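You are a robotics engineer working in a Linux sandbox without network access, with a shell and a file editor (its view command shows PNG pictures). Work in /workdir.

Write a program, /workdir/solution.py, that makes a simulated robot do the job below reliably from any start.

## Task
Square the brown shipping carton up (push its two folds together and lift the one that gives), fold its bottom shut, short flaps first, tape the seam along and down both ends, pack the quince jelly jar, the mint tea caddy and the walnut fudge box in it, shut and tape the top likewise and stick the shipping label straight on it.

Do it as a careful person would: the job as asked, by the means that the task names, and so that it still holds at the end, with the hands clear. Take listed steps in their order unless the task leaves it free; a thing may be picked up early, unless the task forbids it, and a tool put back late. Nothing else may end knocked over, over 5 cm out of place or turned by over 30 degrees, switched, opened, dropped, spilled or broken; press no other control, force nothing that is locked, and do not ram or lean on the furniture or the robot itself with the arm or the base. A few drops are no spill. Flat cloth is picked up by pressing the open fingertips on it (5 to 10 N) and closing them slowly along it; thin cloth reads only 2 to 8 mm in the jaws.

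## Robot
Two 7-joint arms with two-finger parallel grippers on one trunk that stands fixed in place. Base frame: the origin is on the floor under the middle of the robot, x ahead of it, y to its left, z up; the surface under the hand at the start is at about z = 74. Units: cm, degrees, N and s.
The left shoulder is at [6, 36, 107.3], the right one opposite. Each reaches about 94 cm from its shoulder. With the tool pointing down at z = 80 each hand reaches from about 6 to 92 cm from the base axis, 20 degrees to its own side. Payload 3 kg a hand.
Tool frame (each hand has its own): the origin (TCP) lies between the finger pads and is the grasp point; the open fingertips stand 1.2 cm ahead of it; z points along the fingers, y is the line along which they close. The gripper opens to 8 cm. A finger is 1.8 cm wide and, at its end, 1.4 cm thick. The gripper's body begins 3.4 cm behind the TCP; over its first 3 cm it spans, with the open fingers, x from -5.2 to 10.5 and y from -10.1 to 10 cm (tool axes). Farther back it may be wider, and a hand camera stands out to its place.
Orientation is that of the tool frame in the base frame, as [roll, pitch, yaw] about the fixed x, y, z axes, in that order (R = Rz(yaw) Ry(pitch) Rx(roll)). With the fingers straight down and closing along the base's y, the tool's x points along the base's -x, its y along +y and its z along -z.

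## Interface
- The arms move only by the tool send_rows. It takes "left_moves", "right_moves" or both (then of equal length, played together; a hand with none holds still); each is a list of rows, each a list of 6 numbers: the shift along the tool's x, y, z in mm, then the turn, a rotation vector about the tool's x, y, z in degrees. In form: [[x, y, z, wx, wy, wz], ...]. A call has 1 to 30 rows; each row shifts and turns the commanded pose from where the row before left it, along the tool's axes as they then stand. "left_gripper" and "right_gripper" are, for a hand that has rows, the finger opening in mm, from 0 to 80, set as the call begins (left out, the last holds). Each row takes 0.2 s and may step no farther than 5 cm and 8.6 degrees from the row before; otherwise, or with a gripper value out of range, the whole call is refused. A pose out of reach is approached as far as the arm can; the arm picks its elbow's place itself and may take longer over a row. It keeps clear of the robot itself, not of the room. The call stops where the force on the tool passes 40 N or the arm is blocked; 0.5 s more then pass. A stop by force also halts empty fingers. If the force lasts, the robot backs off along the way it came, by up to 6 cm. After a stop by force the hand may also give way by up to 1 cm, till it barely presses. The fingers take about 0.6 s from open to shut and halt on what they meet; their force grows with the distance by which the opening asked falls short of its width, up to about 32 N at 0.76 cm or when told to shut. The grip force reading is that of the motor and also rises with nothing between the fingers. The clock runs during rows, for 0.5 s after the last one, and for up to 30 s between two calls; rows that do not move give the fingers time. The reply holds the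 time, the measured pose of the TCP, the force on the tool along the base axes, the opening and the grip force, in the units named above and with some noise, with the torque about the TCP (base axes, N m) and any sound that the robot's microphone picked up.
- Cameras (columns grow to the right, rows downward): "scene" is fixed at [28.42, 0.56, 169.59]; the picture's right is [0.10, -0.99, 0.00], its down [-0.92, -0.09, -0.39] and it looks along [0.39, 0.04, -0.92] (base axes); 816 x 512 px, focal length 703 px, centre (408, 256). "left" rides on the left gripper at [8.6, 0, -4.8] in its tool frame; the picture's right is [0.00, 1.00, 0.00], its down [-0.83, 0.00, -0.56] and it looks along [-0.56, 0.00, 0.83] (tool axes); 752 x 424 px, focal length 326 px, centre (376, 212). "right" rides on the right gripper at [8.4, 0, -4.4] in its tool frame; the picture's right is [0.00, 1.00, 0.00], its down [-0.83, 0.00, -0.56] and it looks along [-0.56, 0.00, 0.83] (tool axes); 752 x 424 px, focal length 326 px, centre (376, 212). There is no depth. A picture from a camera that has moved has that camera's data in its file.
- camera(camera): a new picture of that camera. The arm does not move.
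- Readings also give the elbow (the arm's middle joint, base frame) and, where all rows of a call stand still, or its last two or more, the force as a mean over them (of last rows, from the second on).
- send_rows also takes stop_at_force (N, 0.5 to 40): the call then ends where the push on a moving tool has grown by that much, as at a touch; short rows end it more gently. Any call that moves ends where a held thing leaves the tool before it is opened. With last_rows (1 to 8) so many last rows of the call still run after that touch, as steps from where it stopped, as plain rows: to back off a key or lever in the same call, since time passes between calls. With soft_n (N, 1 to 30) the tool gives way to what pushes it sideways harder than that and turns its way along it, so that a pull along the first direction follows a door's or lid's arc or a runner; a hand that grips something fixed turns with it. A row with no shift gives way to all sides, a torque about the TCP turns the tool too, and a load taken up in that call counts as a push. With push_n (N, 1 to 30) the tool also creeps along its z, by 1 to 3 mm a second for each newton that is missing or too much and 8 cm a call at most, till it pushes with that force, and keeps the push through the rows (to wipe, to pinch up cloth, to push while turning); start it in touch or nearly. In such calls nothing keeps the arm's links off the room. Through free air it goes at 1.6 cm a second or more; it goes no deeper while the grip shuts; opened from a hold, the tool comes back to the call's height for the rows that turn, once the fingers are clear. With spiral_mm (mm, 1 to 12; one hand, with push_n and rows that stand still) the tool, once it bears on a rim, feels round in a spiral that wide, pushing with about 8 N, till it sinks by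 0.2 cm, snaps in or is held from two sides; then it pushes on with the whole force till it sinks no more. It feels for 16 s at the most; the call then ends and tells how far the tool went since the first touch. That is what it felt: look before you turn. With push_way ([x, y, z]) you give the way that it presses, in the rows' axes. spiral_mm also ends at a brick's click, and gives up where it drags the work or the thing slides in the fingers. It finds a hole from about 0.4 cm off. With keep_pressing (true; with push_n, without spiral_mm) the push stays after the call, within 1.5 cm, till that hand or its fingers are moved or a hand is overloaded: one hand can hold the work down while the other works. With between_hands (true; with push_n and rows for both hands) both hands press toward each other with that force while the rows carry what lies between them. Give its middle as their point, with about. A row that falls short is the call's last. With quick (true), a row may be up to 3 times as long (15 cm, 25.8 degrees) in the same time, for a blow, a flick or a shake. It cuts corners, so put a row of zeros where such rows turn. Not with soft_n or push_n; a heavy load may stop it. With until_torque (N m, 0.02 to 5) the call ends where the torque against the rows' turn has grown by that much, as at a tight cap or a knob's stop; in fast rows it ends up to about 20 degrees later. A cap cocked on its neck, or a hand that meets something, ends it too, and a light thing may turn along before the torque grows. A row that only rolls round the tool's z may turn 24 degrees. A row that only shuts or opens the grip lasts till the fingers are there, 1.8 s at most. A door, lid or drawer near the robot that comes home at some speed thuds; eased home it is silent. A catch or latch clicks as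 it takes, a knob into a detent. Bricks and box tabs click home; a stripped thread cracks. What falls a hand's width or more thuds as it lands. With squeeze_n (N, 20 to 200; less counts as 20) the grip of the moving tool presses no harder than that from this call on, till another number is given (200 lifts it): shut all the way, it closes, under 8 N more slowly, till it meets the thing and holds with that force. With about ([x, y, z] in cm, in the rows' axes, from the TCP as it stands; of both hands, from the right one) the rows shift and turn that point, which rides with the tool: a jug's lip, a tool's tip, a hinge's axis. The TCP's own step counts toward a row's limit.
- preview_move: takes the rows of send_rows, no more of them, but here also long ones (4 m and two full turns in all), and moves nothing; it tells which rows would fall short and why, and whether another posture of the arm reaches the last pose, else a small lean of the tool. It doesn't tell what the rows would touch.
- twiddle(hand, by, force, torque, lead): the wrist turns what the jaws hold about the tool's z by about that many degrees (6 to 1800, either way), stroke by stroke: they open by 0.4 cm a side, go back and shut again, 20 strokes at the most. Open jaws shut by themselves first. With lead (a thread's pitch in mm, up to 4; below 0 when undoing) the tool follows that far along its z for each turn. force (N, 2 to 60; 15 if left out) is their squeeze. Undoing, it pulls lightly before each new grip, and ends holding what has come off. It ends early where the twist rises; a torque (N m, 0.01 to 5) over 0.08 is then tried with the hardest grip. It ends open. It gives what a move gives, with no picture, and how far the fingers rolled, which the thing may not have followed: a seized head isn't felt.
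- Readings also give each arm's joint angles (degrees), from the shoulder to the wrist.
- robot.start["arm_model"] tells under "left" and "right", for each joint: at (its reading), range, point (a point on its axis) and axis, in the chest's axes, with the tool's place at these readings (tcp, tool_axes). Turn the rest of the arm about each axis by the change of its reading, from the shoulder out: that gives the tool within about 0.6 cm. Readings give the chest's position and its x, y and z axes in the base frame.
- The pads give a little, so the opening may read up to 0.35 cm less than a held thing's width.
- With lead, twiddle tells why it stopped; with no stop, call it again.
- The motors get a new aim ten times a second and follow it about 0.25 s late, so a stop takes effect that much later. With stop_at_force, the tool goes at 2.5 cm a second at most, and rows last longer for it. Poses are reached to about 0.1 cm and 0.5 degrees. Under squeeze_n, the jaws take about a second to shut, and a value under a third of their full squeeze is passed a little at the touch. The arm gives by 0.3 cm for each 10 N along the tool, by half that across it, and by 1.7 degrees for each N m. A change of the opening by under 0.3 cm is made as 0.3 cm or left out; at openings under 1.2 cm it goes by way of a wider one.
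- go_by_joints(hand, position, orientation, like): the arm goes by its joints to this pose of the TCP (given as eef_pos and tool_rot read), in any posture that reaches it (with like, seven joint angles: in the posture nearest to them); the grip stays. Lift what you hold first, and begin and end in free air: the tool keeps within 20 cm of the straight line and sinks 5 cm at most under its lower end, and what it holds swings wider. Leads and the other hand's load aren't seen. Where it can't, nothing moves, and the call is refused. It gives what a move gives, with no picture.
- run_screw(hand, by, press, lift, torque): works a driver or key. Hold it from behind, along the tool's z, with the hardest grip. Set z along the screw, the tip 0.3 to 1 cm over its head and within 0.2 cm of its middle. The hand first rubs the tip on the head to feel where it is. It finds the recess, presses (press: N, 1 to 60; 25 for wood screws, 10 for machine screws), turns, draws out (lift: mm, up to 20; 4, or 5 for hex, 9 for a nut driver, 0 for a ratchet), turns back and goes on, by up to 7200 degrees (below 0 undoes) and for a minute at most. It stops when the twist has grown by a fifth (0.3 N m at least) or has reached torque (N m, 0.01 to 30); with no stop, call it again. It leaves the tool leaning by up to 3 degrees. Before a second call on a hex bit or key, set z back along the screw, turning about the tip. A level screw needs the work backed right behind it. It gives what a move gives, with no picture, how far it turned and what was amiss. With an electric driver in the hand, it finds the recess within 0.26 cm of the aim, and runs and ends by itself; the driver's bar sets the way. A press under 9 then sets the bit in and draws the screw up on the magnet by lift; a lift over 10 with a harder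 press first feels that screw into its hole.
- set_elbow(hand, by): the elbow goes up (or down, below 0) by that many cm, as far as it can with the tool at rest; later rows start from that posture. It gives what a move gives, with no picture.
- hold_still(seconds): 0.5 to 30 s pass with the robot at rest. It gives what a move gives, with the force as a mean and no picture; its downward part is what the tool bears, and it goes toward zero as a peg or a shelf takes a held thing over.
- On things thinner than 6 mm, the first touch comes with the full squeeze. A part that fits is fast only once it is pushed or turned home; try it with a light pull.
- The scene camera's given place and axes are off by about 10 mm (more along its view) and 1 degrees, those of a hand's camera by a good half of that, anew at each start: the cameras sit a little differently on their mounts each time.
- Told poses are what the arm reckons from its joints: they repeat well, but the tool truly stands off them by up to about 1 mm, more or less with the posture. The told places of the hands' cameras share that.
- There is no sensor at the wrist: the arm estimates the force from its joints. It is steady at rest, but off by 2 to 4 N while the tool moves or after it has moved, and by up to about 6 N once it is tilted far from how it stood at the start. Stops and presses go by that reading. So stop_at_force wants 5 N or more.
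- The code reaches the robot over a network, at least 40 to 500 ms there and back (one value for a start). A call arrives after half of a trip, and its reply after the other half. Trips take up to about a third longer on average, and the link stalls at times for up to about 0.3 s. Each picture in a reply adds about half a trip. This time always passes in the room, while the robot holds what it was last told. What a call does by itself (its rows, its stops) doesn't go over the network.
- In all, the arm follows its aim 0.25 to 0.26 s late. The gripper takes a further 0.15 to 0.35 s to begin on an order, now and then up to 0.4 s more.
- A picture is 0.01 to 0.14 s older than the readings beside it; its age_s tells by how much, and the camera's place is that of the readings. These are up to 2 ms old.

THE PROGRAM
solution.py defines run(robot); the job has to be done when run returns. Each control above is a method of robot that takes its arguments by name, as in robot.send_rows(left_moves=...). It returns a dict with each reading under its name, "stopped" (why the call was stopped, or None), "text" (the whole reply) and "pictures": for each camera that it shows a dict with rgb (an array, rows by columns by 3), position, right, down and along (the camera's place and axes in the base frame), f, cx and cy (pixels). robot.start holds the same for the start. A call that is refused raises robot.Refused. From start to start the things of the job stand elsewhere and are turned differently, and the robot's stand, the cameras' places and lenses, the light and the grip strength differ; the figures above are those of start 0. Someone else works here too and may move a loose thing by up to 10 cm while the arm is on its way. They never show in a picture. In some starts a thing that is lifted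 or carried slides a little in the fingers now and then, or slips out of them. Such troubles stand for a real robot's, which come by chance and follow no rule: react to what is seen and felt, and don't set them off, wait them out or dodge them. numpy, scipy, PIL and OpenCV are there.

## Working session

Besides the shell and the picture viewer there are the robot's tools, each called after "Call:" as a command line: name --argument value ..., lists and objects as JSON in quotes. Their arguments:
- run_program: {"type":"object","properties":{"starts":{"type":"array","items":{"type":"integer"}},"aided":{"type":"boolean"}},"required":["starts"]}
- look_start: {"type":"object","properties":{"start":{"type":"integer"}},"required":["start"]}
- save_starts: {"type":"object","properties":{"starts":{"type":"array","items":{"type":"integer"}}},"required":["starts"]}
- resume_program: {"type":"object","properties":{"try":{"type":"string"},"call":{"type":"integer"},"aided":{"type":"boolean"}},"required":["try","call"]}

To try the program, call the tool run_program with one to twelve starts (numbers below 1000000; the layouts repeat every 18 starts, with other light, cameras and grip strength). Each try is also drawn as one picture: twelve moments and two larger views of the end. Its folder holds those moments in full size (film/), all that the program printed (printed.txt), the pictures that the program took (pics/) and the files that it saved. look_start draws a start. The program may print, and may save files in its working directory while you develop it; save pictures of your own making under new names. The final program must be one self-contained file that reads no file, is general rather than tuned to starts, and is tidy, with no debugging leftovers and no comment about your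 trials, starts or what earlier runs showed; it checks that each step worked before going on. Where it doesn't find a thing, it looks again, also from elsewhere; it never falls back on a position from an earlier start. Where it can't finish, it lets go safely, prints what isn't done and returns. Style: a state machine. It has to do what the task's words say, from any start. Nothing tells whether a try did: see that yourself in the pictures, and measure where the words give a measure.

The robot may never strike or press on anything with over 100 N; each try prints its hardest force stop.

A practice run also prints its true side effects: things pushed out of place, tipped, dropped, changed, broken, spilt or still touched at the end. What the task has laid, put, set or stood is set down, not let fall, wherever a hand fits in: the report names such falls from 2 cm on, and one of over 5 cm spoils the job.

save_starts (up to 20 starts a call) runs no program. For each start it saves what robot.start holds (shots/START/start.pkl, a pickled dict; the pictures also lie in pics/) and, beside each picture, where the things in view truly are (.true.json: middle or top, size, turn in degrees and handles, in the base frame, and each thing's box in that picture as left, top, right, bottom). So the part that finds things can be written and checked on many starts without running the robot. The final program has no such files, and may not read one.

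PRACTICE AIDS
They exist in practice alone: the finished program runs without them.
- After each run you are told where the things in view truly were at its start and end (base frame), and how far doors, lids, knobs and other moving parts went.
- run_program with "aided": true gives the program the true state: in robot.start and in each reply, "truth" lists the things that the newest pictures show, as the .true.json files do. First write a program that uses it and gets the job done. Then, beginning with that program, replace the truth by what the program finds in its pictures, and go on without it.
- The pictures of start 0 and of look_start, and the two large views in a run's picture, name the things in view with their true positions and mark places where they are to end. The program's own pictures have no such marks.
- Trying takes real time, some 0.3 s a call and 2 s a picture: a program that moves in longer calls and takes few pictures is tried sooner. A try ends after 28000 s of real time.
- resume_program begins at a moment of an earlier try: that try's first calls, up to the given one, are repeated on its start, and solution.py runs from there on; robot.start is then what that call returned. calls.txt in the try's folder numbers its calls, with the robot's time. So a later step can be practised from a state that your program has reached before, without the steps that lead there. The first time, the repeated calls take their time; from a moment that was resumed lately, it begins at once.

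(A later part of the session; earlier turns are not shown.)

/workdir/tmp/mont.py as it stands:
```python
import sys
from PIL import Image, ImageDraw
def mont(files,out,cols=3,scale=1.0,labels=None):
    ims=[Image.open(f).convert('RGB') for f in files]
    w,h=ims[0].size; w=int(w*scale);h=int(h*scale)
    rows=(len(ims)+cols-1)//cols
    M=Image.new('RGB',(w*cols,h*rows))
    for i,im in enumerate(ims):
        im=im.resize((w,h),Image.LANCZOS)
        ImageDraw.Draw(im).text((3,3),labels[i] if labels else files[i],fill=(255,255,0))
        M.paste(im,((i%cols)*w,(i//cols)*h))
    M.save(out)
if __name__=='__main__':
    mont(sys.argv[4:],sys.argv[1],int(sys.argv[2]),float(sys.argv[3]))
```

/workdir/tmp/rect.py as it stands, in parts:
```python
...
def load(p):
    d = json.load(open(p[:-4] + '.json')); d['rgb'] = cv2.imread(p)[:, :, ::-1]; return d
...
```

Call:
resume_program --try "runs/045_start0" --call 234 --aided true

```text
start 0: the program ran to its end; ended at 417 s after 31 calls; force stops 1, the hardest at 62 N; side effects: pc tools was pushed out of place; pc gun is still touched; picture: runs/046_start0/film.png
truly, at the start (base frame, cm): brown shipping carton middle [64.2, 11.5, 74.2], turned -90.0 degrees; quince jelly jar middle [81.8, 33.3, 78.7], turned 83.0 degrees; brown shipping carton inside top [59.7, 11.5, 81.8], turned -90.0 degrees; mint tea caddy middle [72.4, 34.5, 78.9], turned 83.0 degrees; walnut fudge box middle [62.9, 35.7, 77.2], turned 83.0 degrees; shipping label middle [70.7, -21.8, 82.7], turned -86.0 degrees; label feeder middle [73.3, -21.6, 78.9], turned -86.0 degrees; brown shipping carton back wall middle [64.2, -3.5, 75.1], turned to 178.0 degrees (shut 90.0, open 0.0); brown shipping carton back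 top flap middle [73.1, -3.5, 75.1], turned to 0.0 degrees (shut 90.0, open 0.0); red tape gun middle [63.2, -34.8, 78.1], turned 4.0 degrees; brown shipping carton back bottom flap middle [55.3, -3.5, 75.1], turned to 0.0 degrees (shut 90.0, open 0.0); mailing board middle [64.3, -29.5, 74.6], turned -86.0 degrees; brown shipping carton left bottom flap middle [55.7, 15.0, 74.8], turned to 0.0 degrees (shut 90.0, open 0.0); gift board middle [72.4, 34.5, 74.6], turned 83.0 degrees; brown shipping carton left wall middle [64.2, 15.0, 74.8], turned to 2.0 degrees (shut 90.0, open 0.0); brown shipping carton front bottom flap middle [55.3, 11.5, 74.2], turned to 0.0 degrees (shut 90.0, open 0.0)
truly, at the end (base frame, cm): brown shipping carton middle [60.7, 10.2, 86.6], turned -179.0 degrees; quince jelly jar middle [81.8, 33.3, 78.7], turned 83.0 degrees; brown shipping carton inside top [60.8, 2.6, 91.1], turned -179.0 degrees; mint tea caddy middle [72.3, 34.5, 78.9], turned 83.0 degrees; walnut fudge box middle [62.9, 35.7, 77.2], turned 83.0 degrees; shipping label middle [69.8, -30.2, 82.7], turned -90.0 degrees; red tape gun middle [38.0, 2.5, 104.3], turned -12.0 degrees; brown shipping carton right bottom flap middle [53.5, 2.5, 91.3], turned to 90.0 degrees (shut 90.0, open 0.0); brown shipping carton front bottom flap middle [60.8, 6.4, 91.7], turned to 90.3 degrees (shut 90.0, open 0.0); brown shipping carton back bottom flap middle [60.9, -1.3, 91.7], turned to 90.3 degrees (shut 90.0, open 0.0); brown shipping carton right wall middle [49.6, 2.4, 86.6], turned to 89.8 degrees (shut 90.0, open 0.0); brown shipping carton left bottom flap middle [68.2, 2.6, 91.3], turned to 90.0 degrees (shut 90.0, open 0.0); brown shipping carton back wall middle [60.9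, -5.1, 86.6], turned to 90.2 degrees (shut 90.0, open 0.0); brown shipping carton left wall middle [72.0, 2.7, 86.6], turned to 89.8 degrees (shut 90.0, open 0.0); brown shipping carton right top flap middle [49.6, 2.4, 78.2], turned to 0.2 degrees (shut 90.0, open 0.0); brown shipping carton front top flap middle [60.7, 10.2, 77.8], turned to 0.6 degrees (shut 90.0, open 0.0)
truly, parts that move: brown shipping carton back wall turns from 90 (shut) to 0 (open) degrees: 178 at the start, 90.1 to 178 on the way, 90.2 at the end; brown shipping carton back top flap turns from 90 (shut) to 0 (open) degrees: 0 at the start, 0 to 0 on the way, 0 at the end; brown shipping carton back bottom flap turns from 90 (shut) to 0 (open) degrees: 0 at the start, 0 to 90.3 on the way, 90.3 at the end; brown shipping carton left bottom flap turns from 90 (shut) to 0 (open) degrees: 0 at the start, 0 to 90 on the way, 90 at the end; brown shipping carton left wall turns from 90 (shut) to 0 (open) degrees: 2 at the start, 2 to 89.9 on the way, 89.8 at the end; brown shipping carton front bottom flap turns from 90 (shut) to 0 (open) degrees: 0 at the start, 0 to 90.3 on the way, 90.3 at the end; brown shipping carton right bottom flap turns from 90 (shut) to 0 (open) degrees: 90 at the start, 90 to 90 on the way, 90 at the end; brown shipping carton right wall turns from 90 (shut) to 0 (open) degrees: 89.9 at the start, 89.8 to 89.9 on the way, 89.8 at the end
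179 90,90,90,90 FL -3.2,0.1,11.3 |roller 45.3,2.2,90.8 F 2.9,0.2,-3.0 Ty 0.34 w 2.21
press C[60.6,10.1,86.6] y-179 90,90,90,90 FL -3.8,0.3,11.6 |roller 47.3,2.3,90.8 F 0.7,1.9,-2.3 Ty 0.32 w 2.21
down C[60.6,10.1,86.6] y-179 90,90,90,90 FL -3.6,0.3,11.7 |roller 48.2,2.2,89.3 F 2.1,0.8,-0.8 Ty 0.57 w 2.21
down C[60.8,10.2,86.6] y-179 90,90,90,90 FL 2.6,-0.5,9.8 |roller 48.5,2.3,87.7 F -4.7,0.3,-1.0 Ty 0.81 w 2.21 heard: rip
down C[60.9,10.2,86.6] y-179 90,90,90,90 FL 3.9,0.0,10.0 |roller 48.6,2.3,86.3 F -8.1,1.6,-2.0 Ty 0.80 w 2.21
down C[60.9,10.2,86.6] y-179 90,90,90,90 FL 4.3,-0.2,9.4 |roller 48.6,2.3,85.0 F -6.1,0.0,-0.8 Ty 0.90 w 2.21
handle [1.22 0.   0.  ]
{'centre': [35.5, 2.1, 92.7], 'yaw': 1.0, 'tilt': 90, 'foot_top_z': [83.5, 101.8], 'handles': [[26.0, 1.9, 92.8]]}
 t 396.7 | l [65.33, 2.41, 92.98] [180.0, 0.3, -179.5] F[4.3, -0.2, 9.4] w4.98 q[52.9, 34.8, -27.8, 94.6, 18.8, 55.0, 19.0] | r [30.46, 1.96, 91.9] [90.0, -10.7, -178.9] F[-6.1, 0.0, -0.8] w2.21 q[-15.6, 17.3, 49.2, 157.5, 119.5, 73.3, -76.4]
[-10.75754129   0.04592904  -1.58711586]
lean 70 C[60.9,10.2,86.6] y-179 -,90,90,90 FL 4.0,0.1,9.6 |roller 48.6,2.3,84.9 F -4.4,1.4,-2.8 Ty 0.91 w 2.21
lean 60 C[60.8,10.2,86.6] y-179 -,90,90,90 FL 3.3,0.2,9.9 |roller 48.7,2.2,85.1 F -3.6,2.3,-2.5 Ty 0.80 w 2.21
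lean 50 C[60.8,10.2,86.6] y-179 -,90,90,90 FL 2.4,0.3,10.3 |roller 48.8,2.2,85.1 F -0.4,1.6,-2.5 Ty 0.59 w 2.24
lean 42 C[60.8,10.2,86.6] y-179 -,90,90,90 FL 3.0,0.1,10.0 |roller 48.7,2.3,85.2 F -5.7,-0.5,0.3 Ty 0.71 w 2.24
lean 36 C[61.0,10.2,86.6] y-179 -,90,90,90 FL 5.4,-0.3,9.2 |roller 48.4,2.4,85.4 F -10.9,1.7,4.6 Ty 0.90 w 2.28
away 1 C[60.9,10.2,86.6] y-179 -,90,90,90 FL 2.5,0.8,10.5 |roller 48.0,2.2,85.3 F 1.7,1.7,-2.5 Ty 0.35 w 2.21
away 2 C[60.9,10.2,86.6] y-179 -,90,90,90 FL 1.2,1.2,11.2 |roller 47.0,2.2,85.3 F 3.7,2.0,-0.7 Ty 0.24 w 2.21
away 4 C[60.9,10.2,86.6] y-179 -,90,90,90 FL 1.7,0.8,10.3 |roller 45.0,2.1,85.2 F 2.2,2.6,-3.0 Ty 0.15 w 2.21
away 7 C[60.9,10.2,86.6] y-179 -,90,90,90 FL 0.7,0.7,10.2 |roller 42.0,2.1,85.2 F 1.8,1.6,-4.1 Ty 0.27 w 2.21
SHORT ['right hand out of reach, approached as far as the arm can: row 3 (row 3: the arm would meet the other arm; sho']
SHORT ['right hand out of reach, approached as far as the arm can: row 1 (row 1: the arm would meet the other arm; sho']
gone C[60.8,10.2,86.6] y-179 -,90,90,90 FL -0.4,0.3,10.3 |roller 42.2,2.0,90.8 F 0.1,0.8,-3.7 Ty 0.27 w 2.21
STOP stopped in row 5 (right hand): the force on the tool passed its limit at 62
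```

```bash
cd /workdir; R=$(ls -d runs/* | tail -1); tail -1 $R/calls.txt; head -9 $R/printed.txt | cut -d'|' -f2,3 | cut -c1-250;  python3 tmp/mont.py tmp/m.png 2 0.7 $(ls $R/pics/*left.png | tail -1) $(ls $R/pics/*scene.png | tail -1)
```

```text
265 416.7 s camera
roller 47.2,2.3,93.9 F 3.3,1.4,-2.4 Ty 0.09 w 2.21
roller 47.4,2.3,94.1 F 2.4,0.5,-1.9 Ty 0.42 w 2.21
 l [65.03, 2.36, 92.96] [180.0, 0.0, -179.6] F[-3.8, 0.0, 11.8] w4.98 q[53.1, 34.6, -27.8, 95.0, 18.8, 55.2, 18.9] | r [36.22, 2.06, 109.97] [89.7, -44.8, -178.8] F[2.4, 0.5, -1.9] w2.21 q[-9.8, -23.3, 42.5, 156.1, 121.9, 81.6, -2.1]
handle [0.67 0.03 0.  ]
roller 45.3,2.2,90.8 F 2.9,0.2,-3.0 Ty 0.34 w 2.21
roller 47.3,2.3,90.8 F 0.7,1.9,-2.3 Ty 0.32 w 2.21
roller 48.2,2.2,89.3 F 2.1,0.8,-0.8 Ty 0.57 w 2.21
roller 48.5,2.3,87.7 F -4.7,0.3,-1.0 Ty 0.81 w 2.21 heard: rip
roller 48.6,2.3,86.3 F -8.1,1.6,-2.0 Ty 0.80 w 2.21
```

View /workdir/tmp/m.png

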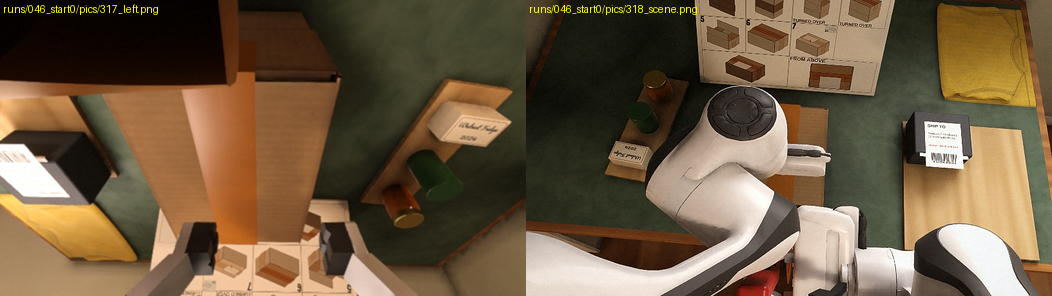

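```bash
cd /workdir; ls; ls dev; ls runs | tail -5; cat dev/lib0.py
```

```text
dev
pics
runs
shots
solution.py
start0
tmp
e1.py
e2.py
e3.py
e4.py
e5.py
e6.py
e7.py
e8.py
f1.py
f2.py
f3.py
f4.py
f5.py
f6.py
f7.py
f8.py
g1.py
g2.py
h1.py
h2.py
h3.py
h4.py
h5.py
h6.py
kin.py
lib0.py
lib1.py
s1.py
s2.py
s3.py
s4.py
t1.py
t2.py
t3.py
t4.py
t5.py
t6.py
tools.py
042_start0
043_start0
044_start0
045_start0
046_start0
import math
import numpy as np
import cv2
from scipy.spatial.transform import Rotation as Rot

def unit(v):
    v = np.asarray(v, float)
    return v / np.linalg.norm(v)

def rot(axis, deg):
    return Rot.from_rotvec(unit(axis) * math.radians(deg)).as_matrix()

def pose(p, R):
    T = np.eye(4); T[:3, :3] = R; T[:3, 3] = p
    return T

def frame(z, x):
    z = unit(z); x = np.asarray(x, float); x = unit(x - z * (x @ z))
    return np.column_stack([x, np.cross(z, x), z])

DOWN = frame([0, 0, -1], [-1, 0, 0])

def between(A, B, s):
    w = Rot.from_matrix(A[:3, :3].T @ B[:3, :3]).as_rotvec()
    return pose(A[:3, 3] + s * (B[:3, 3] - A[:3, 3]), A[:3, :3] @ Rot.from_rotvec(w * s).as_matrix())

def gap(A, B):
    return (np.linalg.norm(A[:3, 3] - B[:3, 3]),
            math.degrees(Rot.from_matrix(A[:3, :3].T @ B[:3, :3]).magnitude()))

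def row(A, B):
    d = A[:3, :3].T @ (B[:3, 3] - A[:3, 3]) * 10
    w = np.degrees(Rot.from_matrix(A[:3, :3].T @ B[:3, :3]).as_rotvec())
    return [float(v) for v in (*d, *w)]

class Bot:
    def __init__(s, robot):
        s.r = robot; s.last = robot.start; s.truth = {}
        s.note(robot.start)
        s.cmd = {h: s.at(h) for h in ('left', 'right')}
    def note(s, rep):
        s.last = rep
        for t in rep.get('truth', []) or []:
            if isinstance(t, dict): s.truth[t['name']] = t
        return rep
    def at(s, h):
        return pose(s.last[h + '_eef_pos'], Rot.from_euler('xyz', s.last[h + '_tool_rot'], degrees=True).as_matrix())
    def path(s, left=None, right=None, lg=None, rg=None, **kw):
        P = {h: p for h, p in (('left', left), ('right', right)) if p is not None}
        n = max(len(p) for p in P.values())
        for h in P: P[h] = list(P[h]) + [P[h][-1]] * (n - len(P[h]))
        for i in range(0, n, 30):
            a = dict(kw)
            for h, p in P.items():
                q = [s.cmd[h]] + p[i:i + 30]
                a[h + '_moves'] = [row(q[k], q[k + 1]) for k in range(len(q) - 1)]
                s.cmd[h] = q[-1]
            if lg is not None: a['left_gripper'] = lg
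            if rg is not None: a['right_gripper'] = rg
            rep = s.note(s.r.send_rows(**a))
            if rep['stopped']:
                'changed by' in rep['stopped'] or print('STOP', rep['stopped'][:75])
                for h in P: s.cmd[h] = s.at(h)
                break
            if any(gap(s.cmd[h], s.at(h))[0] > 3.5 for h in P) or 'short' in rep['text']:
                print('SHORT', [l[:110] for l in rep['text'].split(chr(10)) if 'short' in l])
                for h in P: s.cmd[h] = s.at(h)
                break
        return rep
    def go(s, left=None, right=None, step=4.0, turn=8.0, hold=0, **kw):
        G = {h: p for h, p in (('left', left), ('right', right)) if p is not None}
        n = 1
        for h, T in G.items():
            d, a = gap(s.cmd[h], T); n = max(n, math.ceil(d / step), math.ceil(a / turn))
        return s.path(**{h: [between(s.cmd[h], T, (k + 1) / n) for k in range(n)] + [T] * hold for h, T in G.items()}, **kw)
    def cam(s, c):
        last = s.last; rep = s.note(s.r.camera(camera=c)); s.last = dict(last, truth=rep.get('truth'))
        return rep['pictures'][c]
    def show(s, tag=''):
        L = s.last
        print(tag, 't', L['t'], *[f"| {h[0]} {L[h+'_eef_pos']} {L[h+'_tool_rot']} F{L[h+'_ft_force']} w{L[h+'_grip_width']} q{L[h+'_joint angles']}" for h in ('left', 'right')])

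def cam_pose(eye, target, up_hint):
    """Tool pose that puts the hand camera at eye, looking at target."""
    a = unit(np.subtract(target, eye))
    d = np.asarray(up_hint, float); d = unit(d - a * (d @ a))
    Rc = np.column_stack([np.cross(d, a), d, a])
    Rt = np.column_stack([[0, 1, 0], unit([-0.827, 0, -0.562]), unit([-0.562, 0, 0.827])])
    R = Rc @ Rt.T
    return pose(np.asarray(eye) - R @ np.array([8.5, 0, -4.6]), R)


ORDER = ['right wall', 'back wall', 'left wall'] + [f'{w} {e} flap' for e in ('bottom', 'top') for w in ('left', 'right', 'front', 'back')]
def carton_state(b):
    T = {t['name']: t for t in b.last.get('truth', [])}
    c = T.get('brown shipping carton')
    s = f"C{c['centre']} y{c['yaw']:g} t{c['tilt']}".replace(', ', ',') if c else 'C?'
    v = [('%d' % T['brown shipping carton ' + n]['now']) if 'brown shipping carton ' + n in T else '-' for n in ORDER]
    return s + ' W ' + ','.join(v[:3]) + ' B ' + ','.join(v[3:7]) + ' T ' + ','.join(v[7:])

def brief(b, tag=''):
    L = b.last
    f = lambda v: ','.join('%.1f' % x for x in v)
    snd = [l for l in L['text'].split('\n') if 'sound' in l or 'hear' in l]
    print(tag, carton_state(b), '|L', f(L['left_eef_pos']), 'F', f(L['left_ft_force']), '|R', f(L['right_eef_pos']), 'F', f(L['right_ft_force']), *snd)

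def place(R, p_tool, p_world):
    return pose(np.asarray(p_world, float) - R @ np.asarray(p_tool, float), R)
def shifted(T, d):
    return pose(T[:3, 3] + np.asarray(d, float), T[:3, :3])
def ang(b, n='left wall'):
    return b.truth['brown shipping carton ' + n]['now']

def gun_state(b):
    g = b.truth.get('red tape gun')
    return {k: v for k, v in g.items() if k not in ('name', 'size')} if g else None
def others(b):
    return [t for t in b.last.get('truth', []) if 'tape' in t['name'] and 'gun' not in t['name']]

def resumed(robot):
    b = Bot.__new__(Bot); b.r = robot; b.truth = {}; b.note(robot.start); b.note(robot.hold_still(seconds=0.5))
    b.cmd = {h: b.at(h) for h in ('left', 'right')}
    return b

UP = np.array([0, 0, 1.])
def clamp_pose(c, a, o, half, al=28):
    out = {}
    for h, s in (('left', 1), ('right', -1)):
        z = -s * a * math.cos(math.radians(al)) - o * math.sin(math.radians(al))
        out[h] = place(frame(z, o), [0.7, 0, 1.2], np.asarray(c) + s * a * half)
    return out
def both(P):
    return {h: [p[h] for p in P] for h in ('left', 'right')}
def look(b):
    b.cam('scene')

def part(b, n):
    return np.array(b.truth['brown shipping carton ' + n]['centre'])
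def wall(b):
    T = {t['name']: t for t in b.last.get('truth', [])}
    for n, f in (('left wall', 0), ('right wall', 0), ('back wall', 1)):
        if 'brown shipping carton ' + n in T:
            v = T['brown shipping carton ' + n]['now']; return 180 - v if f else v
PARK = dict(left=pose([52, 33, 108], DOWN), right=pose([52, -33, 108], DOWN))

def cframe(b):
    """Carton frame from truth (standing): origin at wall-height centre, x along seam (far), y left, z up."""
    f = np.array(b.truth['brown shipping carton']['centre']); k = part(b, 'back wall')
    yaw = math.radians(b.truth['brown shipping carton']['yaw'])
    ex = np.array([math.cos(yaw), math.sin(yaw), 0]); ex *= np.sign(ex[0])
    return pose((f + k) / 2, np.column_stack([ex, np.cross(UP, ex), UP]))
```

```bash
cd /workdir; cat dev/lib1.py; echo -----; cat dev/t6.py
```

```text
import re
def zrot(deg): return rot(UP, deg)
def frame_at(p, yaw): return pose(p, zrot(yaw))
def yaw_of(C): return math.degrees(math.atan2(C[1, 0], C[0, 0]))
def see(b, want):
    """Carton frame: origin at wall-height centre, x along the seam nearest to `want` degrees."""
    b.cam('scene'); T = {t['name'][22:]: t for t in b.last['truth'] if t['name'].startswith('brown shipping carton')}
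    yaw = T['inside']['yaw']; yaw += 180 * round((want - yaw) / 180)
    w = [np.array(T[n]['centre']) for n in ('', 'back wall') if n in T]
    p = (w[0] + w[1]) / 2 if len(w) == 2 else np.r_[T['inside']['top'][:2], w[0][2]]
    return frame_at(p, yaw)

def turn_carton(b, C, goal):
    """Pinch the long flap on the +y side and carry the carton along the table."""
    grip = pose([0, 7.65, 5.1 + 7.6 - 1.6], DOWN)
    b.go(left=shifted(C @ grip, [0, 0, 7]), lg=45); b.go(left=C @ grip, step=1.5)
    b.go(left=C @ grip, hold=5, lg=0); print('pinch', b.last['left_grip_width'], b.last['left_ft_force'])
    n = max(1, math.ceil(gap(C, goal)[1] / 4), math.ceil(gap(C, goal)[0] / .8))
    b.path(left=[between(C, goal, (k + 1) / n) @ grip for k in range(n)]); brief(b, 'turned')
    b.go(left=goal @ grip, hold=4, lg=30); b.go(left=shifted(goal @ grip, [0, 0, 8]), step=2); b.go(left=PARK['left'])

def short_pose(C, phi, r, lean=20, back=0):
    out = {}; t = math.radians(phi)
    for h, s in (('left', 1), ('right', -1)):
        R = rot([0, 1, 0], lean * s) @ frame([0, 0, -1], [0, 1, 0])
        k = -s * np.sign(R[0, 1])
        x = 11.15 - r * math.sin(t) + .2 * math.cos(t) + back; z = 4.7 + r * math.cos(t) + .2 * math.sin(t)
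        out[h] = C @ place(R, [0, k * (5.4 if phi + lean <= 90 else 4.0), 1.2], [s * x, 0, z])
    return out
def fold_short(b, C, over=135):
    P = short_pose(C, 0, 6, back=2)
    b.go(**{h: shifted(T, [0, 0, 9]) for h, T in P.items()}, lg=80, rg=80); b.go(**P, step=2)
    for phi, r in ((0, 6), (25, 5.5), (45, 4.8), (65, 4.2), (85, 3.6), (110, 3.3), (over, 3.2), (over + 8, 3.2)):
        b.go(**short_pose(C, phi, r), step=.4); b.cam('scene'); brief(b, 'short %g' % phi)
    b.note(b.r.hold_still(seconds=12))
    for phi, r in ((110, 3.2), (80, 3.4)): b.go(**short_pose(C, phi, r), step=.5)
    b.go(**{h: shifted(b.cmd[h], [0, 4 if h == 'left' else -4, 12]) for h in P}, step=2); b.go(**PARK)

def long_pose(C, phi, r, lean=33, back=0, x=0):
    out = {}; t = math.radians(phi)
    for h, s in (('left', 1), ('right', -1)):
        R = rot([1, 0, 0], -lean * s) @ frame([0, 0, -1], [0, s, 0])
        y = 7.65 - r * math.sin(t) + .2 * math.cos(t) + back; z = 5.1 + r * math.cos(t) + .2 * math.sin(t)
        out[h] = C @ place(R, [-0.9 if phi + lean < 90 else 0.9, 0, 1.2], [x, s * y, z])
    return out
def fold_long(b, C):
    P = long_pose(C, 0, 6, back=2)
    b.go(**{h: shifted(T, [0, 0, 8]) for h, T in P.items()}, lg=80, rg=80); b.go(**P, step=2)
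    for phi, r in ((0, 6), (25, 5.7), (45, 5.2), (65, 4.4), (80, 3.8), (95, 3.4)):
        b.go(**long_pose(C, phi, r), step=.4); b.cam('scene'); brief(b, 'long %g' % phi)
        if b.last['stopped']: return
    b.note(b.r.hold_still(seconds=12)); brief(b, 'held')
    for phi, r in ((65, 4.4), (35, 5.4)): b.go(**long_pose(C, phi, r), step=.5)
    b.go(**{h: shifted(b.cmd[h], [0, 4 if h == 'left' else -4, 8]) for h in P}, step=2); b.go(**PARK)

ROLLER = np.array([-19.4, -3.35, 0])
def take_gun(b):
    b.cam('scene'); g = b.truth['red tape gun']; a = math.radians(g['yaw'])
    u = np.array([math.cos(a), math.sin(a), 0]); v = np.array([-u[1], u[0], 0])
    p = np.array(g['centre']) - 7 * u - 1.5 * v; p[2] = 78.2
    R = frame([0, 0, -1], -u)
    b.go(right=pose(p + [0, 0, 14], R), rg=50); b.go(right=pose(p, R), step=1.5)
    b.go(right=pose(p, R), hold=3, rg=28); p = p + 2.2 * u
    b.go(right=pose(p, R), step=.4); b.cam('right'); print(gun_state(b), p); p = p + .4 * u
    b.go(right=pose(p, R), step=.08, rg=0, hold=2); b.cam('right'); print(gun_state(b), p, b.last['right_grip_width'])
    b.go(right=pose(p + [0, 0, 3], R), step=.5); b.go(right=pose(p + [0, 0, 28], R), step=2)
    b.go(right=pose([62, -25, 110], frame([0, 1, 0], [-1, 0, 0])), turn=5)
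    b.go(right=pose([62, -10, 116], frame([0, 1, 0], [0, 0, 1])), turn=5, hold=2); b.cam('scene')
    ROLLER[:] = (np.linalg.inv(b.at('right')) @ np.r_[np.array(b.truth['red tape gun']['centre']) + [-4.67, 0, -13.45], 1])[:3]; print('ROLLER', ROLLER)
def gun_pose(C, x, z, lean):
    """Roller axis at (x, 0, z) of the carton; lean > 0 tips the handle toward -x."""
    return C @ place(rot([0, 1, 0], -lean) @ frame([0, 1, 0], [0, 0, 1]), ROLLER, [x, 0, z])
def hold_pose(C, x, z, lean=35):
    return C @ place(rot([0, 1, 0], -lean) @ DOWN, [0.9, 0, 1.2], [x, 0, z])
def tb(b, tag):
    L = b.last; f = lambda v: ','.join('%.1f' % x for x in v)
    snd = [l for l in L['text'].split('\n') if 'sound' in l or 'hear' in l]
    rl = (b.at('right') @ np.r_[ROLLER, 1])[:3]
    print(tag, re.sub(r' t9.*B', '', carton_state(b).split(' T ')[0]), 'FL', f(L['left_ft_force']), '|roller', f(rl), 'F', f(L['right_ft_force']), 'Ty %.2f' % L['right_wrist_torque'][1], 'w', L['right_grip_width'], *snd, *others(b))
def side_hold(C, x, y, z, lean=40):
    return C @ place(rot([1, 0, 0], -lean) @ frame([0, 0, -1], [0, 1, 0]), [0.9, 0, 1.2], [x, y, z])
def press_rows(b, poses, way, n):
    """Right hand rows with a kept push along the base-frame direction `way`."""
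    w = b.cmd['right'][:3, :3].T @ np.asarray(way, float)
    b.path(right=poses, push_n=n, push_way=[float(x) for x in w]); b.cmd['right'] = b.at('right')
def top_hold(C, x, z, lean=20):
    return C @ place(rot([1, 0, 0], -lean) @ frame([0, 0, -1], [0, 1, 0]), [0.9, 0, 1.2], [x, 2, z])
def handle_line(b):
    """Direction (degrees) and offset of the gun's handle in the right tool frame."""
    p = b.cam('right'); im = cv2.GaussianBlur(p['rgb'], (0, 0), 1.5).astype(float)
    red = (im[..., 0] > 2.6 * im[..., 1]) & (im[..., 0] > 2.6 * im[..., 2]) & (im[..., 0] > 25)
    Rc = np.column_stack([[0, 1, 0], unit([-0.827, 0, -0.562]), unit([-0.562, 0, 0.827])])
    pts = []
    for r in range(20, 280, 10):
        c = np.flatnonzero(red[r])
        if len(c) < 40: continue
        run = max(np.split(c, np.flatnonzero(np.diff(c) > 12) + 1), key=len)
        d = Rc @ [((run[0] + run[-1]) / 2 - p['cx']) / p['f'], (r - p['cy']) / p['f'], 1]
        pts.append(np.array([8.4, 0, -4.4]) + d * (3.3 / d[2]))
    pts = np.array(pts); k = np.polyfit(pts[:, 0], pts[:, 1], 1)
    return math.degrees(math.atan(k[0])), k[1], float(np.std(pts[:, 1] - np.polyval(k, pts[:, 0])))
-----
def run(robot):
    b = resumed(robot); C = frame_at([59.35, 2.45, 86.6], 1); ROLLER[:] = [-19.1, -3.4, 0]
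    def fix():
        a = handle_line(b); print('handle', np.round(a, 2)); return a
    b.go(right=gun_pose(C, -12, 7.5, 45), step=.6, turn=4); tb(b, 'round')
    b.go(left=pose([65, 2.3, 100], DOWN), lg=50); b.go(left=pose([65, 2.3, 93.8], DOWN), step=1); b.go(left=pose([65, 2.3, 92.5], DOWN), step=.3); tb(b, 'hold'); b.show()
    b.go(right=gun_pose(C, -14, 6, 65), step=.6, turn=4); b.go(right=gun_pose(C, -14, 4.2, 80), step=.6, turn=4); fix(); tb(b, 'ready')
    T = b.cmd['right']; press_rows(b, [T] * 8, [1, 0, 0], 7); tb(b, 'press')
    for k in range(1, 5):
        T = b.cmd['right']; press_rows(b, [shifted(T, [0, 0, -.35 * i]) for i in range(1, 5)], [1, 0, 0], 7); tb(b, 'down')
    fix(); b.cam('scene'); print(gun_state(b)); b.show()
    P = (np.linalg.inv(C) @ b.cmd['right'] @ np.r_[ROLLER, 1])[:3]; print(P)
    for l in (70, 60, 50, 42, 36):
        b.go(right=gun_pose(C, P[0], P[2], l), turn=2.5, hold=2); tb(b, 'lean %g' % l)
    for d in (1, 2, 4, 7):
        b.go(right=gun_pose(C, P[0] - d, P[2], l), step=.4); tb(b, 'away %g' % d)
    b.go(right=gun_pose(C, P[0] - 7, 20, 0)); b.go(right=gun_pose(C, 0, 20, 0) @ pose([0, 0, -25], np.eye(3))); tb(b, 'gone')
    b.go(left=shifted(b.cmd['left'], [0, 0, 8])); b.go(left=pose([40, 8, 100], rot([0, 1, 0], -20) @ DOWN)); b.cam('left'); b.cam('scene')
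```

```bash
cd /workdir; python3 -c "
import json
for t in json.load(open('shots/0/pics/000_scene.true.json')) if isinstance(json.load(open('shots/0/pics/000_scene.true.json')),list) else json.load(open('shots/0/pics/000_scene.true.json')).items(): print(t)
" | cut -c1-330; ls runs/046_start0 runs/046_start0/pics runs/046_start0/film; cat runs/046_start0/printed.txt | cut -c1-220
```

```text
('time_s', 0.0)
('things', [{'name': 'brown shipping carton', 'centre': [64.2, 11.5, 74.2], 'size': [22.0, 10.1, 0.4], 'yaw': -90.0, 'tilt': 0, 'foot_top_z': [74.0, 74.3]}, {'name': 'quince jelly jar', 'centre': [81.8, 33.3, 78.7], 'size': [5.4, 5.4, 7.1], 'yaw': 83.0, 'tilt': 0, 'foot_top_z': [75.2, 82.3], 'box': [181, 122, 228, 176]}, {'name'
runs/046_start0:
calls.txt
film
film.png
pics
printed.txt
solution.py

runs/046_start0/film:
00_334s.png
01_351s.png
02_351s.png
03_366s.png
04_366s.png
05_386s.png
06_386s.png
07_397s.png
08_397s.png
09_417s.png
10_417s.png
11_417s.png

runs/046_start0/pics:
286_scene.json
286_scene.png
296_right.json
296_right.png
302_right.json
302_right.png
303_scene.json
303_scene.png
317_left.json
317_left.png
318_scene.json
318_scene.png
round C[60.6,10.2,86.6] y-179 90,90,90,90 FL -0.9,-0.5,0.4 |roller 47.2,2.3,93.9 F 3.3,1.4,-2.4 Ty 0.09 w 2.21
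hold C[60.6,10.2,86.6] y-179 90,90,90,90 FL -3.8,0.0,11.8 |roller 47.4,2.3,94.1 F 2.4,0.5,-1.9 Ty 0.42 w 2.21
 t 382.1 | l [65.03, 2.36, 92.96] [180.0, 0.0, -179.6] F[-3.8, 0.0, 11.8] w4.98 q[53.1, 34.6, -27.8, 95.0, 18.8, 55.2, 18.9] | r [36.22, 2.06, 109.97] [89.7, -44.8, -178.8] F[2.4, 0.5, -1.9] w2.21 q[-9.8, -23.3, 42.5, 15
handle [0.67 0.03 0.  ]
ready C[60.6,10.1,86.6] y-179 90,90,90,90 FL -3.2,0.1,11.3 |roller 45.3,2.2,90.8 F 2.9,0.2,-3.0 Ty 0.34 w 2.21
press C[60.6,10.1,86.6] y-179 90,90,90,90 FL -3.8,0.3,11.6 |roller 47.3,2.3,90.8 F 0.7,1.9,-2.3 Ty 0.32 w 2.21
down C[60.6,10.1,86.6] y-179 90,90,90,90 FL -3.6,0.3,11.7 |roller 48.2,2.2,89.3 F 2.1,0.8,-0.8 Ty 0.57 w 2.21
down C[60.8,10.2,86.6] y-179 90,90,90,90 FL 2.6,-0.5,9.8 |roller 48.5,2.3,87.7 F -4.7,0.3,-1.0 Ty 0.81 w 2.21 heard: rip
down C[60.9,10.2,86.6] y-179 90,90,90,90 FL 3.9,0.0,10.0 |roller 48.6,2.3,86.3 F -8.1,1.6,-2.0 Ty 0.80 w 2.21
down C[60.9,10.2,86.6] y-179 90,90,90,90 FL 4.3,-0.2,9.4 |roller 48.6,2.3,85.0 F -6.1,0.0,-0.8 Ty 0.90 w 2.21
handle [1.22 0.   0.  ]
{'centre': [35.5, 2.1, 92.7], 'yaw': 1.0, 'tilt': 90, 'foot_top_z': [83.5, 101.8], 'handles': [[26.0, 1.9, 92.8]]}
 t 396.7 | l [65.33, 2.41, 92.98] [180.0, 0.3, -179.5] F[4.3, -0.2, 9.4] w4.98 q[52.9, 34.8, -27.8, 94.6, 18.8, 55.0, 19.0] | r [30.46, 1.96, 91.9] [90.0, -10.7, -178.9] F[-6.1, 0.0, -0.8] w2.21 q[-15.6, 17.3, 49.2, 157.
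[-10.75754129   0.04592904  -1.58711586]
lean 70 C[60.9,10.2,86.6] y-179 -,90,90,90 FL 4.0,0.1,9.6 |roller 48.6,2.3,84.9 F -4.4,1.4,-2.8 Ty 0.91 w 2.21
lean 60 C[60.8,10.2,86.6] y-179 -,90,90,90 FL 3.3,0.2,9.9 |roller 48.7,2.2,85.1 F -3.6,2.3,-2.5 Ty 0.80 w 2.21
lean 50 C[60.8,10.2,86.6] y-179 -,90,90,90 FL 2.4,0.3,10.3 |roller 48.8,2.2,85.1 F -0.4,1.6,-2.5 Ty 0.59 w 2.24
lean 42 C[60.8,10.2,86.6] y-179 -,90,90,90 FL 3.0,0.1,10.0 |roller 48.7,2.3,85.2 F -5.7,-0.5,0.3 Ty 0.71 w 2.24
lean 36 C[61.0,10.2,86.6] y-179 -,90,90,90 FL 5.4,-0.3,9.2 |roller 48.4,2.4,85.4 F -10.9,1.7,4.6 Ty 0.90 w 2.28
away 1 C[60.9,10.2,86.6] y-179 -,90,90,90 FL 2.5,0.8,10.5 |roller 48.0,2.2,85.3 F 1.7,1.7,-2.5 Ty 0.35 w 2.21
away 2 C[60.9,10.2,86.6] y-179 -,90,90,90 FL 1.2,1.2,11.2 |roller 47.0,2.2,85.3 F 3.7,2.0,-0.7 Ty 0.24 w 2.21
away 4 C[60.9,10.2,86.6] y-179 -,90,90,90 FL 1.7,0.8,10.3 |roller 45.0,2.1,85.2 F 2.2,2.6,-3.0 Ty 0.15 w 2.21
away 7 C[60.9,10.2,86.6] y-179 -,90,90,90 FL 0.7,0.7,10.2 |roller 42.0,2.1,85.2 F 1.8,1.6,-4.1 Ty 0.27 w 2.21
SHORT ['right hand out of reach, approached as far as the arm can: row 3 (row 3: the arm would meet the other arm; sho']
SHORT ['right hand out of reach, approached as far as the arm can: row 1 (row 1: the arm would meet the other arm; sho']
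gone C[60.8,10.2,86.6] y-179 -,90,90,90 FL -0.4,0.3,10.3 |roller 42.2,2.0,90.8 F 0.1,0.8,-3.7 Ty 0.27 w 2.21
STOP stopped in row 5 (right hand): the force on the tool passed its limit at 62
```

View /workdir/start0/pics/000_scene.png

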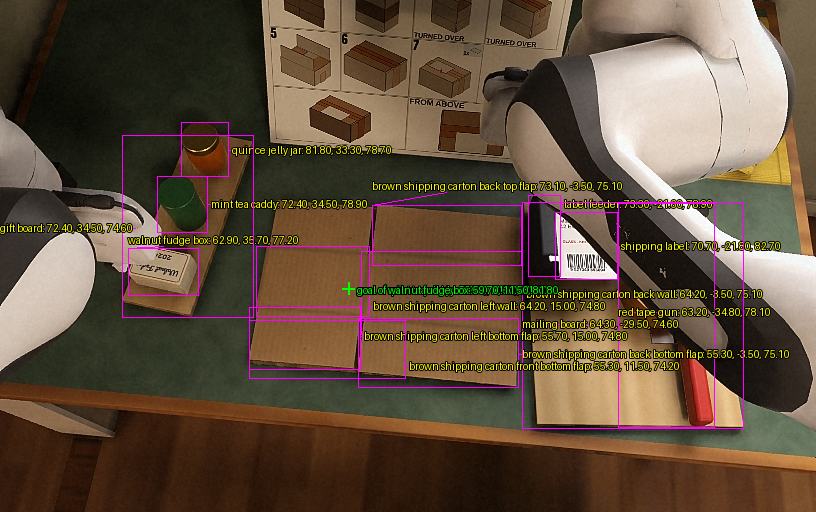

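```bash
cd /workdir; cat tmp/mont.py; for d in runs/0[0-4]*; do echo $d $(ls $d/pics 2>/dev/null| grep png | tr '\n' ' ' | sed 's/.png//g' | cut -c1-150); done | head -50; python3 tmp/mont.py tmp/m.png 2 0.8 runs/046_start0/pics/303_scene.png runs/046_start0/pics/302_right.png runs/046_start0/pics/317_left.png runs/046_start0/pics/318_scene.png
```

```text
import sys
from PIL import Image, ImageDraw
def mont(files,out,cols=3,scale=1.0,labels=None):
    ims=[Image.open(f).convert('RGB') for f in files]
    w,h=ims[0].size; w=int(w*scale);h=int(h*scale)
    rows=(len(ims)+cols-1)//cols
    M=Image.new('RGB',(w*cols,h*rows))
    for i,im in enumerate(ims):
        im=im.resize((w,h),Image.LANCZOS)
        ImageDraw.Draw(im).text((3,3),labels[i] if labels else files[i],fill=(255,255,0))
        M.paste(im,((i%cols)*w,(i//cols)*h))
    M.save(out)
if __name__=='__main__':
    mont(sys.argv[4:],sys.argv[1],int(sys.argv[2]),float(sys.argv[3]))
runs/002_start1 000_left 000_right 000_scene
runs/003_start0 000_left 000_right 000_scene 003_right 006_right 008_right 011_right 013_right 016_right 018_right 020_right
runs/004_start6 000_left 000_right 000_scene 003_scene 004_left 006_scene 007_left 008_right 022_scene 026_scene 029_scene 030_left 031_right 040_scene
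runs/005_start14 000_left 000_right 000_scene 002_scene 005_scene 014_scene 019_scene 020_left 021_right 031_scene 032_left 033_right 037_scene
runs/006_start14 000_left 000_right 000_scene 008_scene 013_scene 014_left 015_right 026_scene 027_left 028_right 032_scene
runs/007_start6 000_left 000_right 000_scene 008_scene 013_scene 014_left 015_right 026_scene 027_left 028_right 032_scene
runs/008_start6 019_scene 035_scene
runs/009_start6 000_left 000_right 000_scene 004_scene 016_scene
runs/010_start6 022_scene
runs/011_start6 028_scene 034_scene
runs/012_start6 031_scene 037_scene
runs/013_start6 038_scene 047_scene
runs/014_start0 000_left 000_right 000_scene 003_right 009_right 014_left 015_scene 016_right
runs/015_start0 017_right 021_left 022_scene 027_left 034_left 035_scene
runs/016_start0 018_right
runs/017_start0 018_right 028_scene 036_scene 044_scene 046_scene
runs/018_start6 068_scene
runs/019_start6 069_scene 075_scene 080_scene 086_scene
runs/020_start6 076_scene 086_scene 088_scene 095_scene
runs/021_start0 000_left 000_right 000_scene
runs/022_start6 077_scene
runs/023_start0 000_left 000_right 000_scene
runs/024_start0 000_left 000_right 000_scene 002_scene 012_scene 030_scene
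runs/025_start0 031_scene 033_scene 049_scene 056_scene 067_scene
runs/026_start0 059_scene 061_scene 072_scene
runs/027_start0 074_scene 076_scene
runs/028_start0 075_scene 077_scene 099_scene
runs/029_start0 075_scene 077_scene 116_scene 118_scene 125_scene
runs/030_start0 117_scene 122_scene
runs/031_start0 117_scene 130_scene
runs/032_start0 075_scene 077_scene
runs/033_start0 032_scene 034_scene 042_scene
runs/034_start0 132_scene 134_scene 136_scene 138_scene 140_scene 142_scene 144_scene 146_scene 150_scene
runs/035_start0 154_scene 156_scene 159_scene 161_scene 163_scene 165_scene 167_scene 169_scene
runs/036_start0 155_scene 157_scene 160_scene 162_scene 164_scene 166_scene 168_scene 170_scene 172_scene 174_scene 176_scene 178_scene 185_scene
runs/037_start0 155_scene 157_scene 161_scene 163_scene 165_scene 167_scene 169_scene 171_scene 173_scene 175_scene 177_scene 179_scene 186_scene 190_scene 192_scene
runs/038_start0 220_scene 222_scene 225_scene 227_scene 229_scene 231_scene 233_scene 235_scene 243_scene
runs/039_start0 155_scene 157_scene 166_scene 170_scene 172_scene 174_scene 176_scene 178_scene 180_scene 182_scene 184_scene 191_scene 200_scene 204_scene 206_scene
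runs/040_start0 225_scene 227_scene 228_scene 240_scene 243_scene 245_scene 247_scene 249_scene 251_scene 253_scene 255_scene 257_scene 259_scene 261_scene 263_scene
runs/041_start0 245_scene 247_scene 260_scene 262_scene 264_scene 266_scene 269_left 270_right 271_scene
runs/042_start0 274_scene 276_scene 278_left 284_scene 286_scene 288_scene 293_scene 295_scene
runs/043_start0 226_scene 228_scene 229_scene 234_right 236_right 242_scene 259_right 260_scene
runs/044_start0 262_scene 275_scene 279_scene 294_scene
runs/045_start0 263_scene 265_right 268_right 269_scene 277_right 283_right 284_scene 285_scene
runs/046_start0 286_scene 296_right 302_right 303_scene 317_left 318_scene
```

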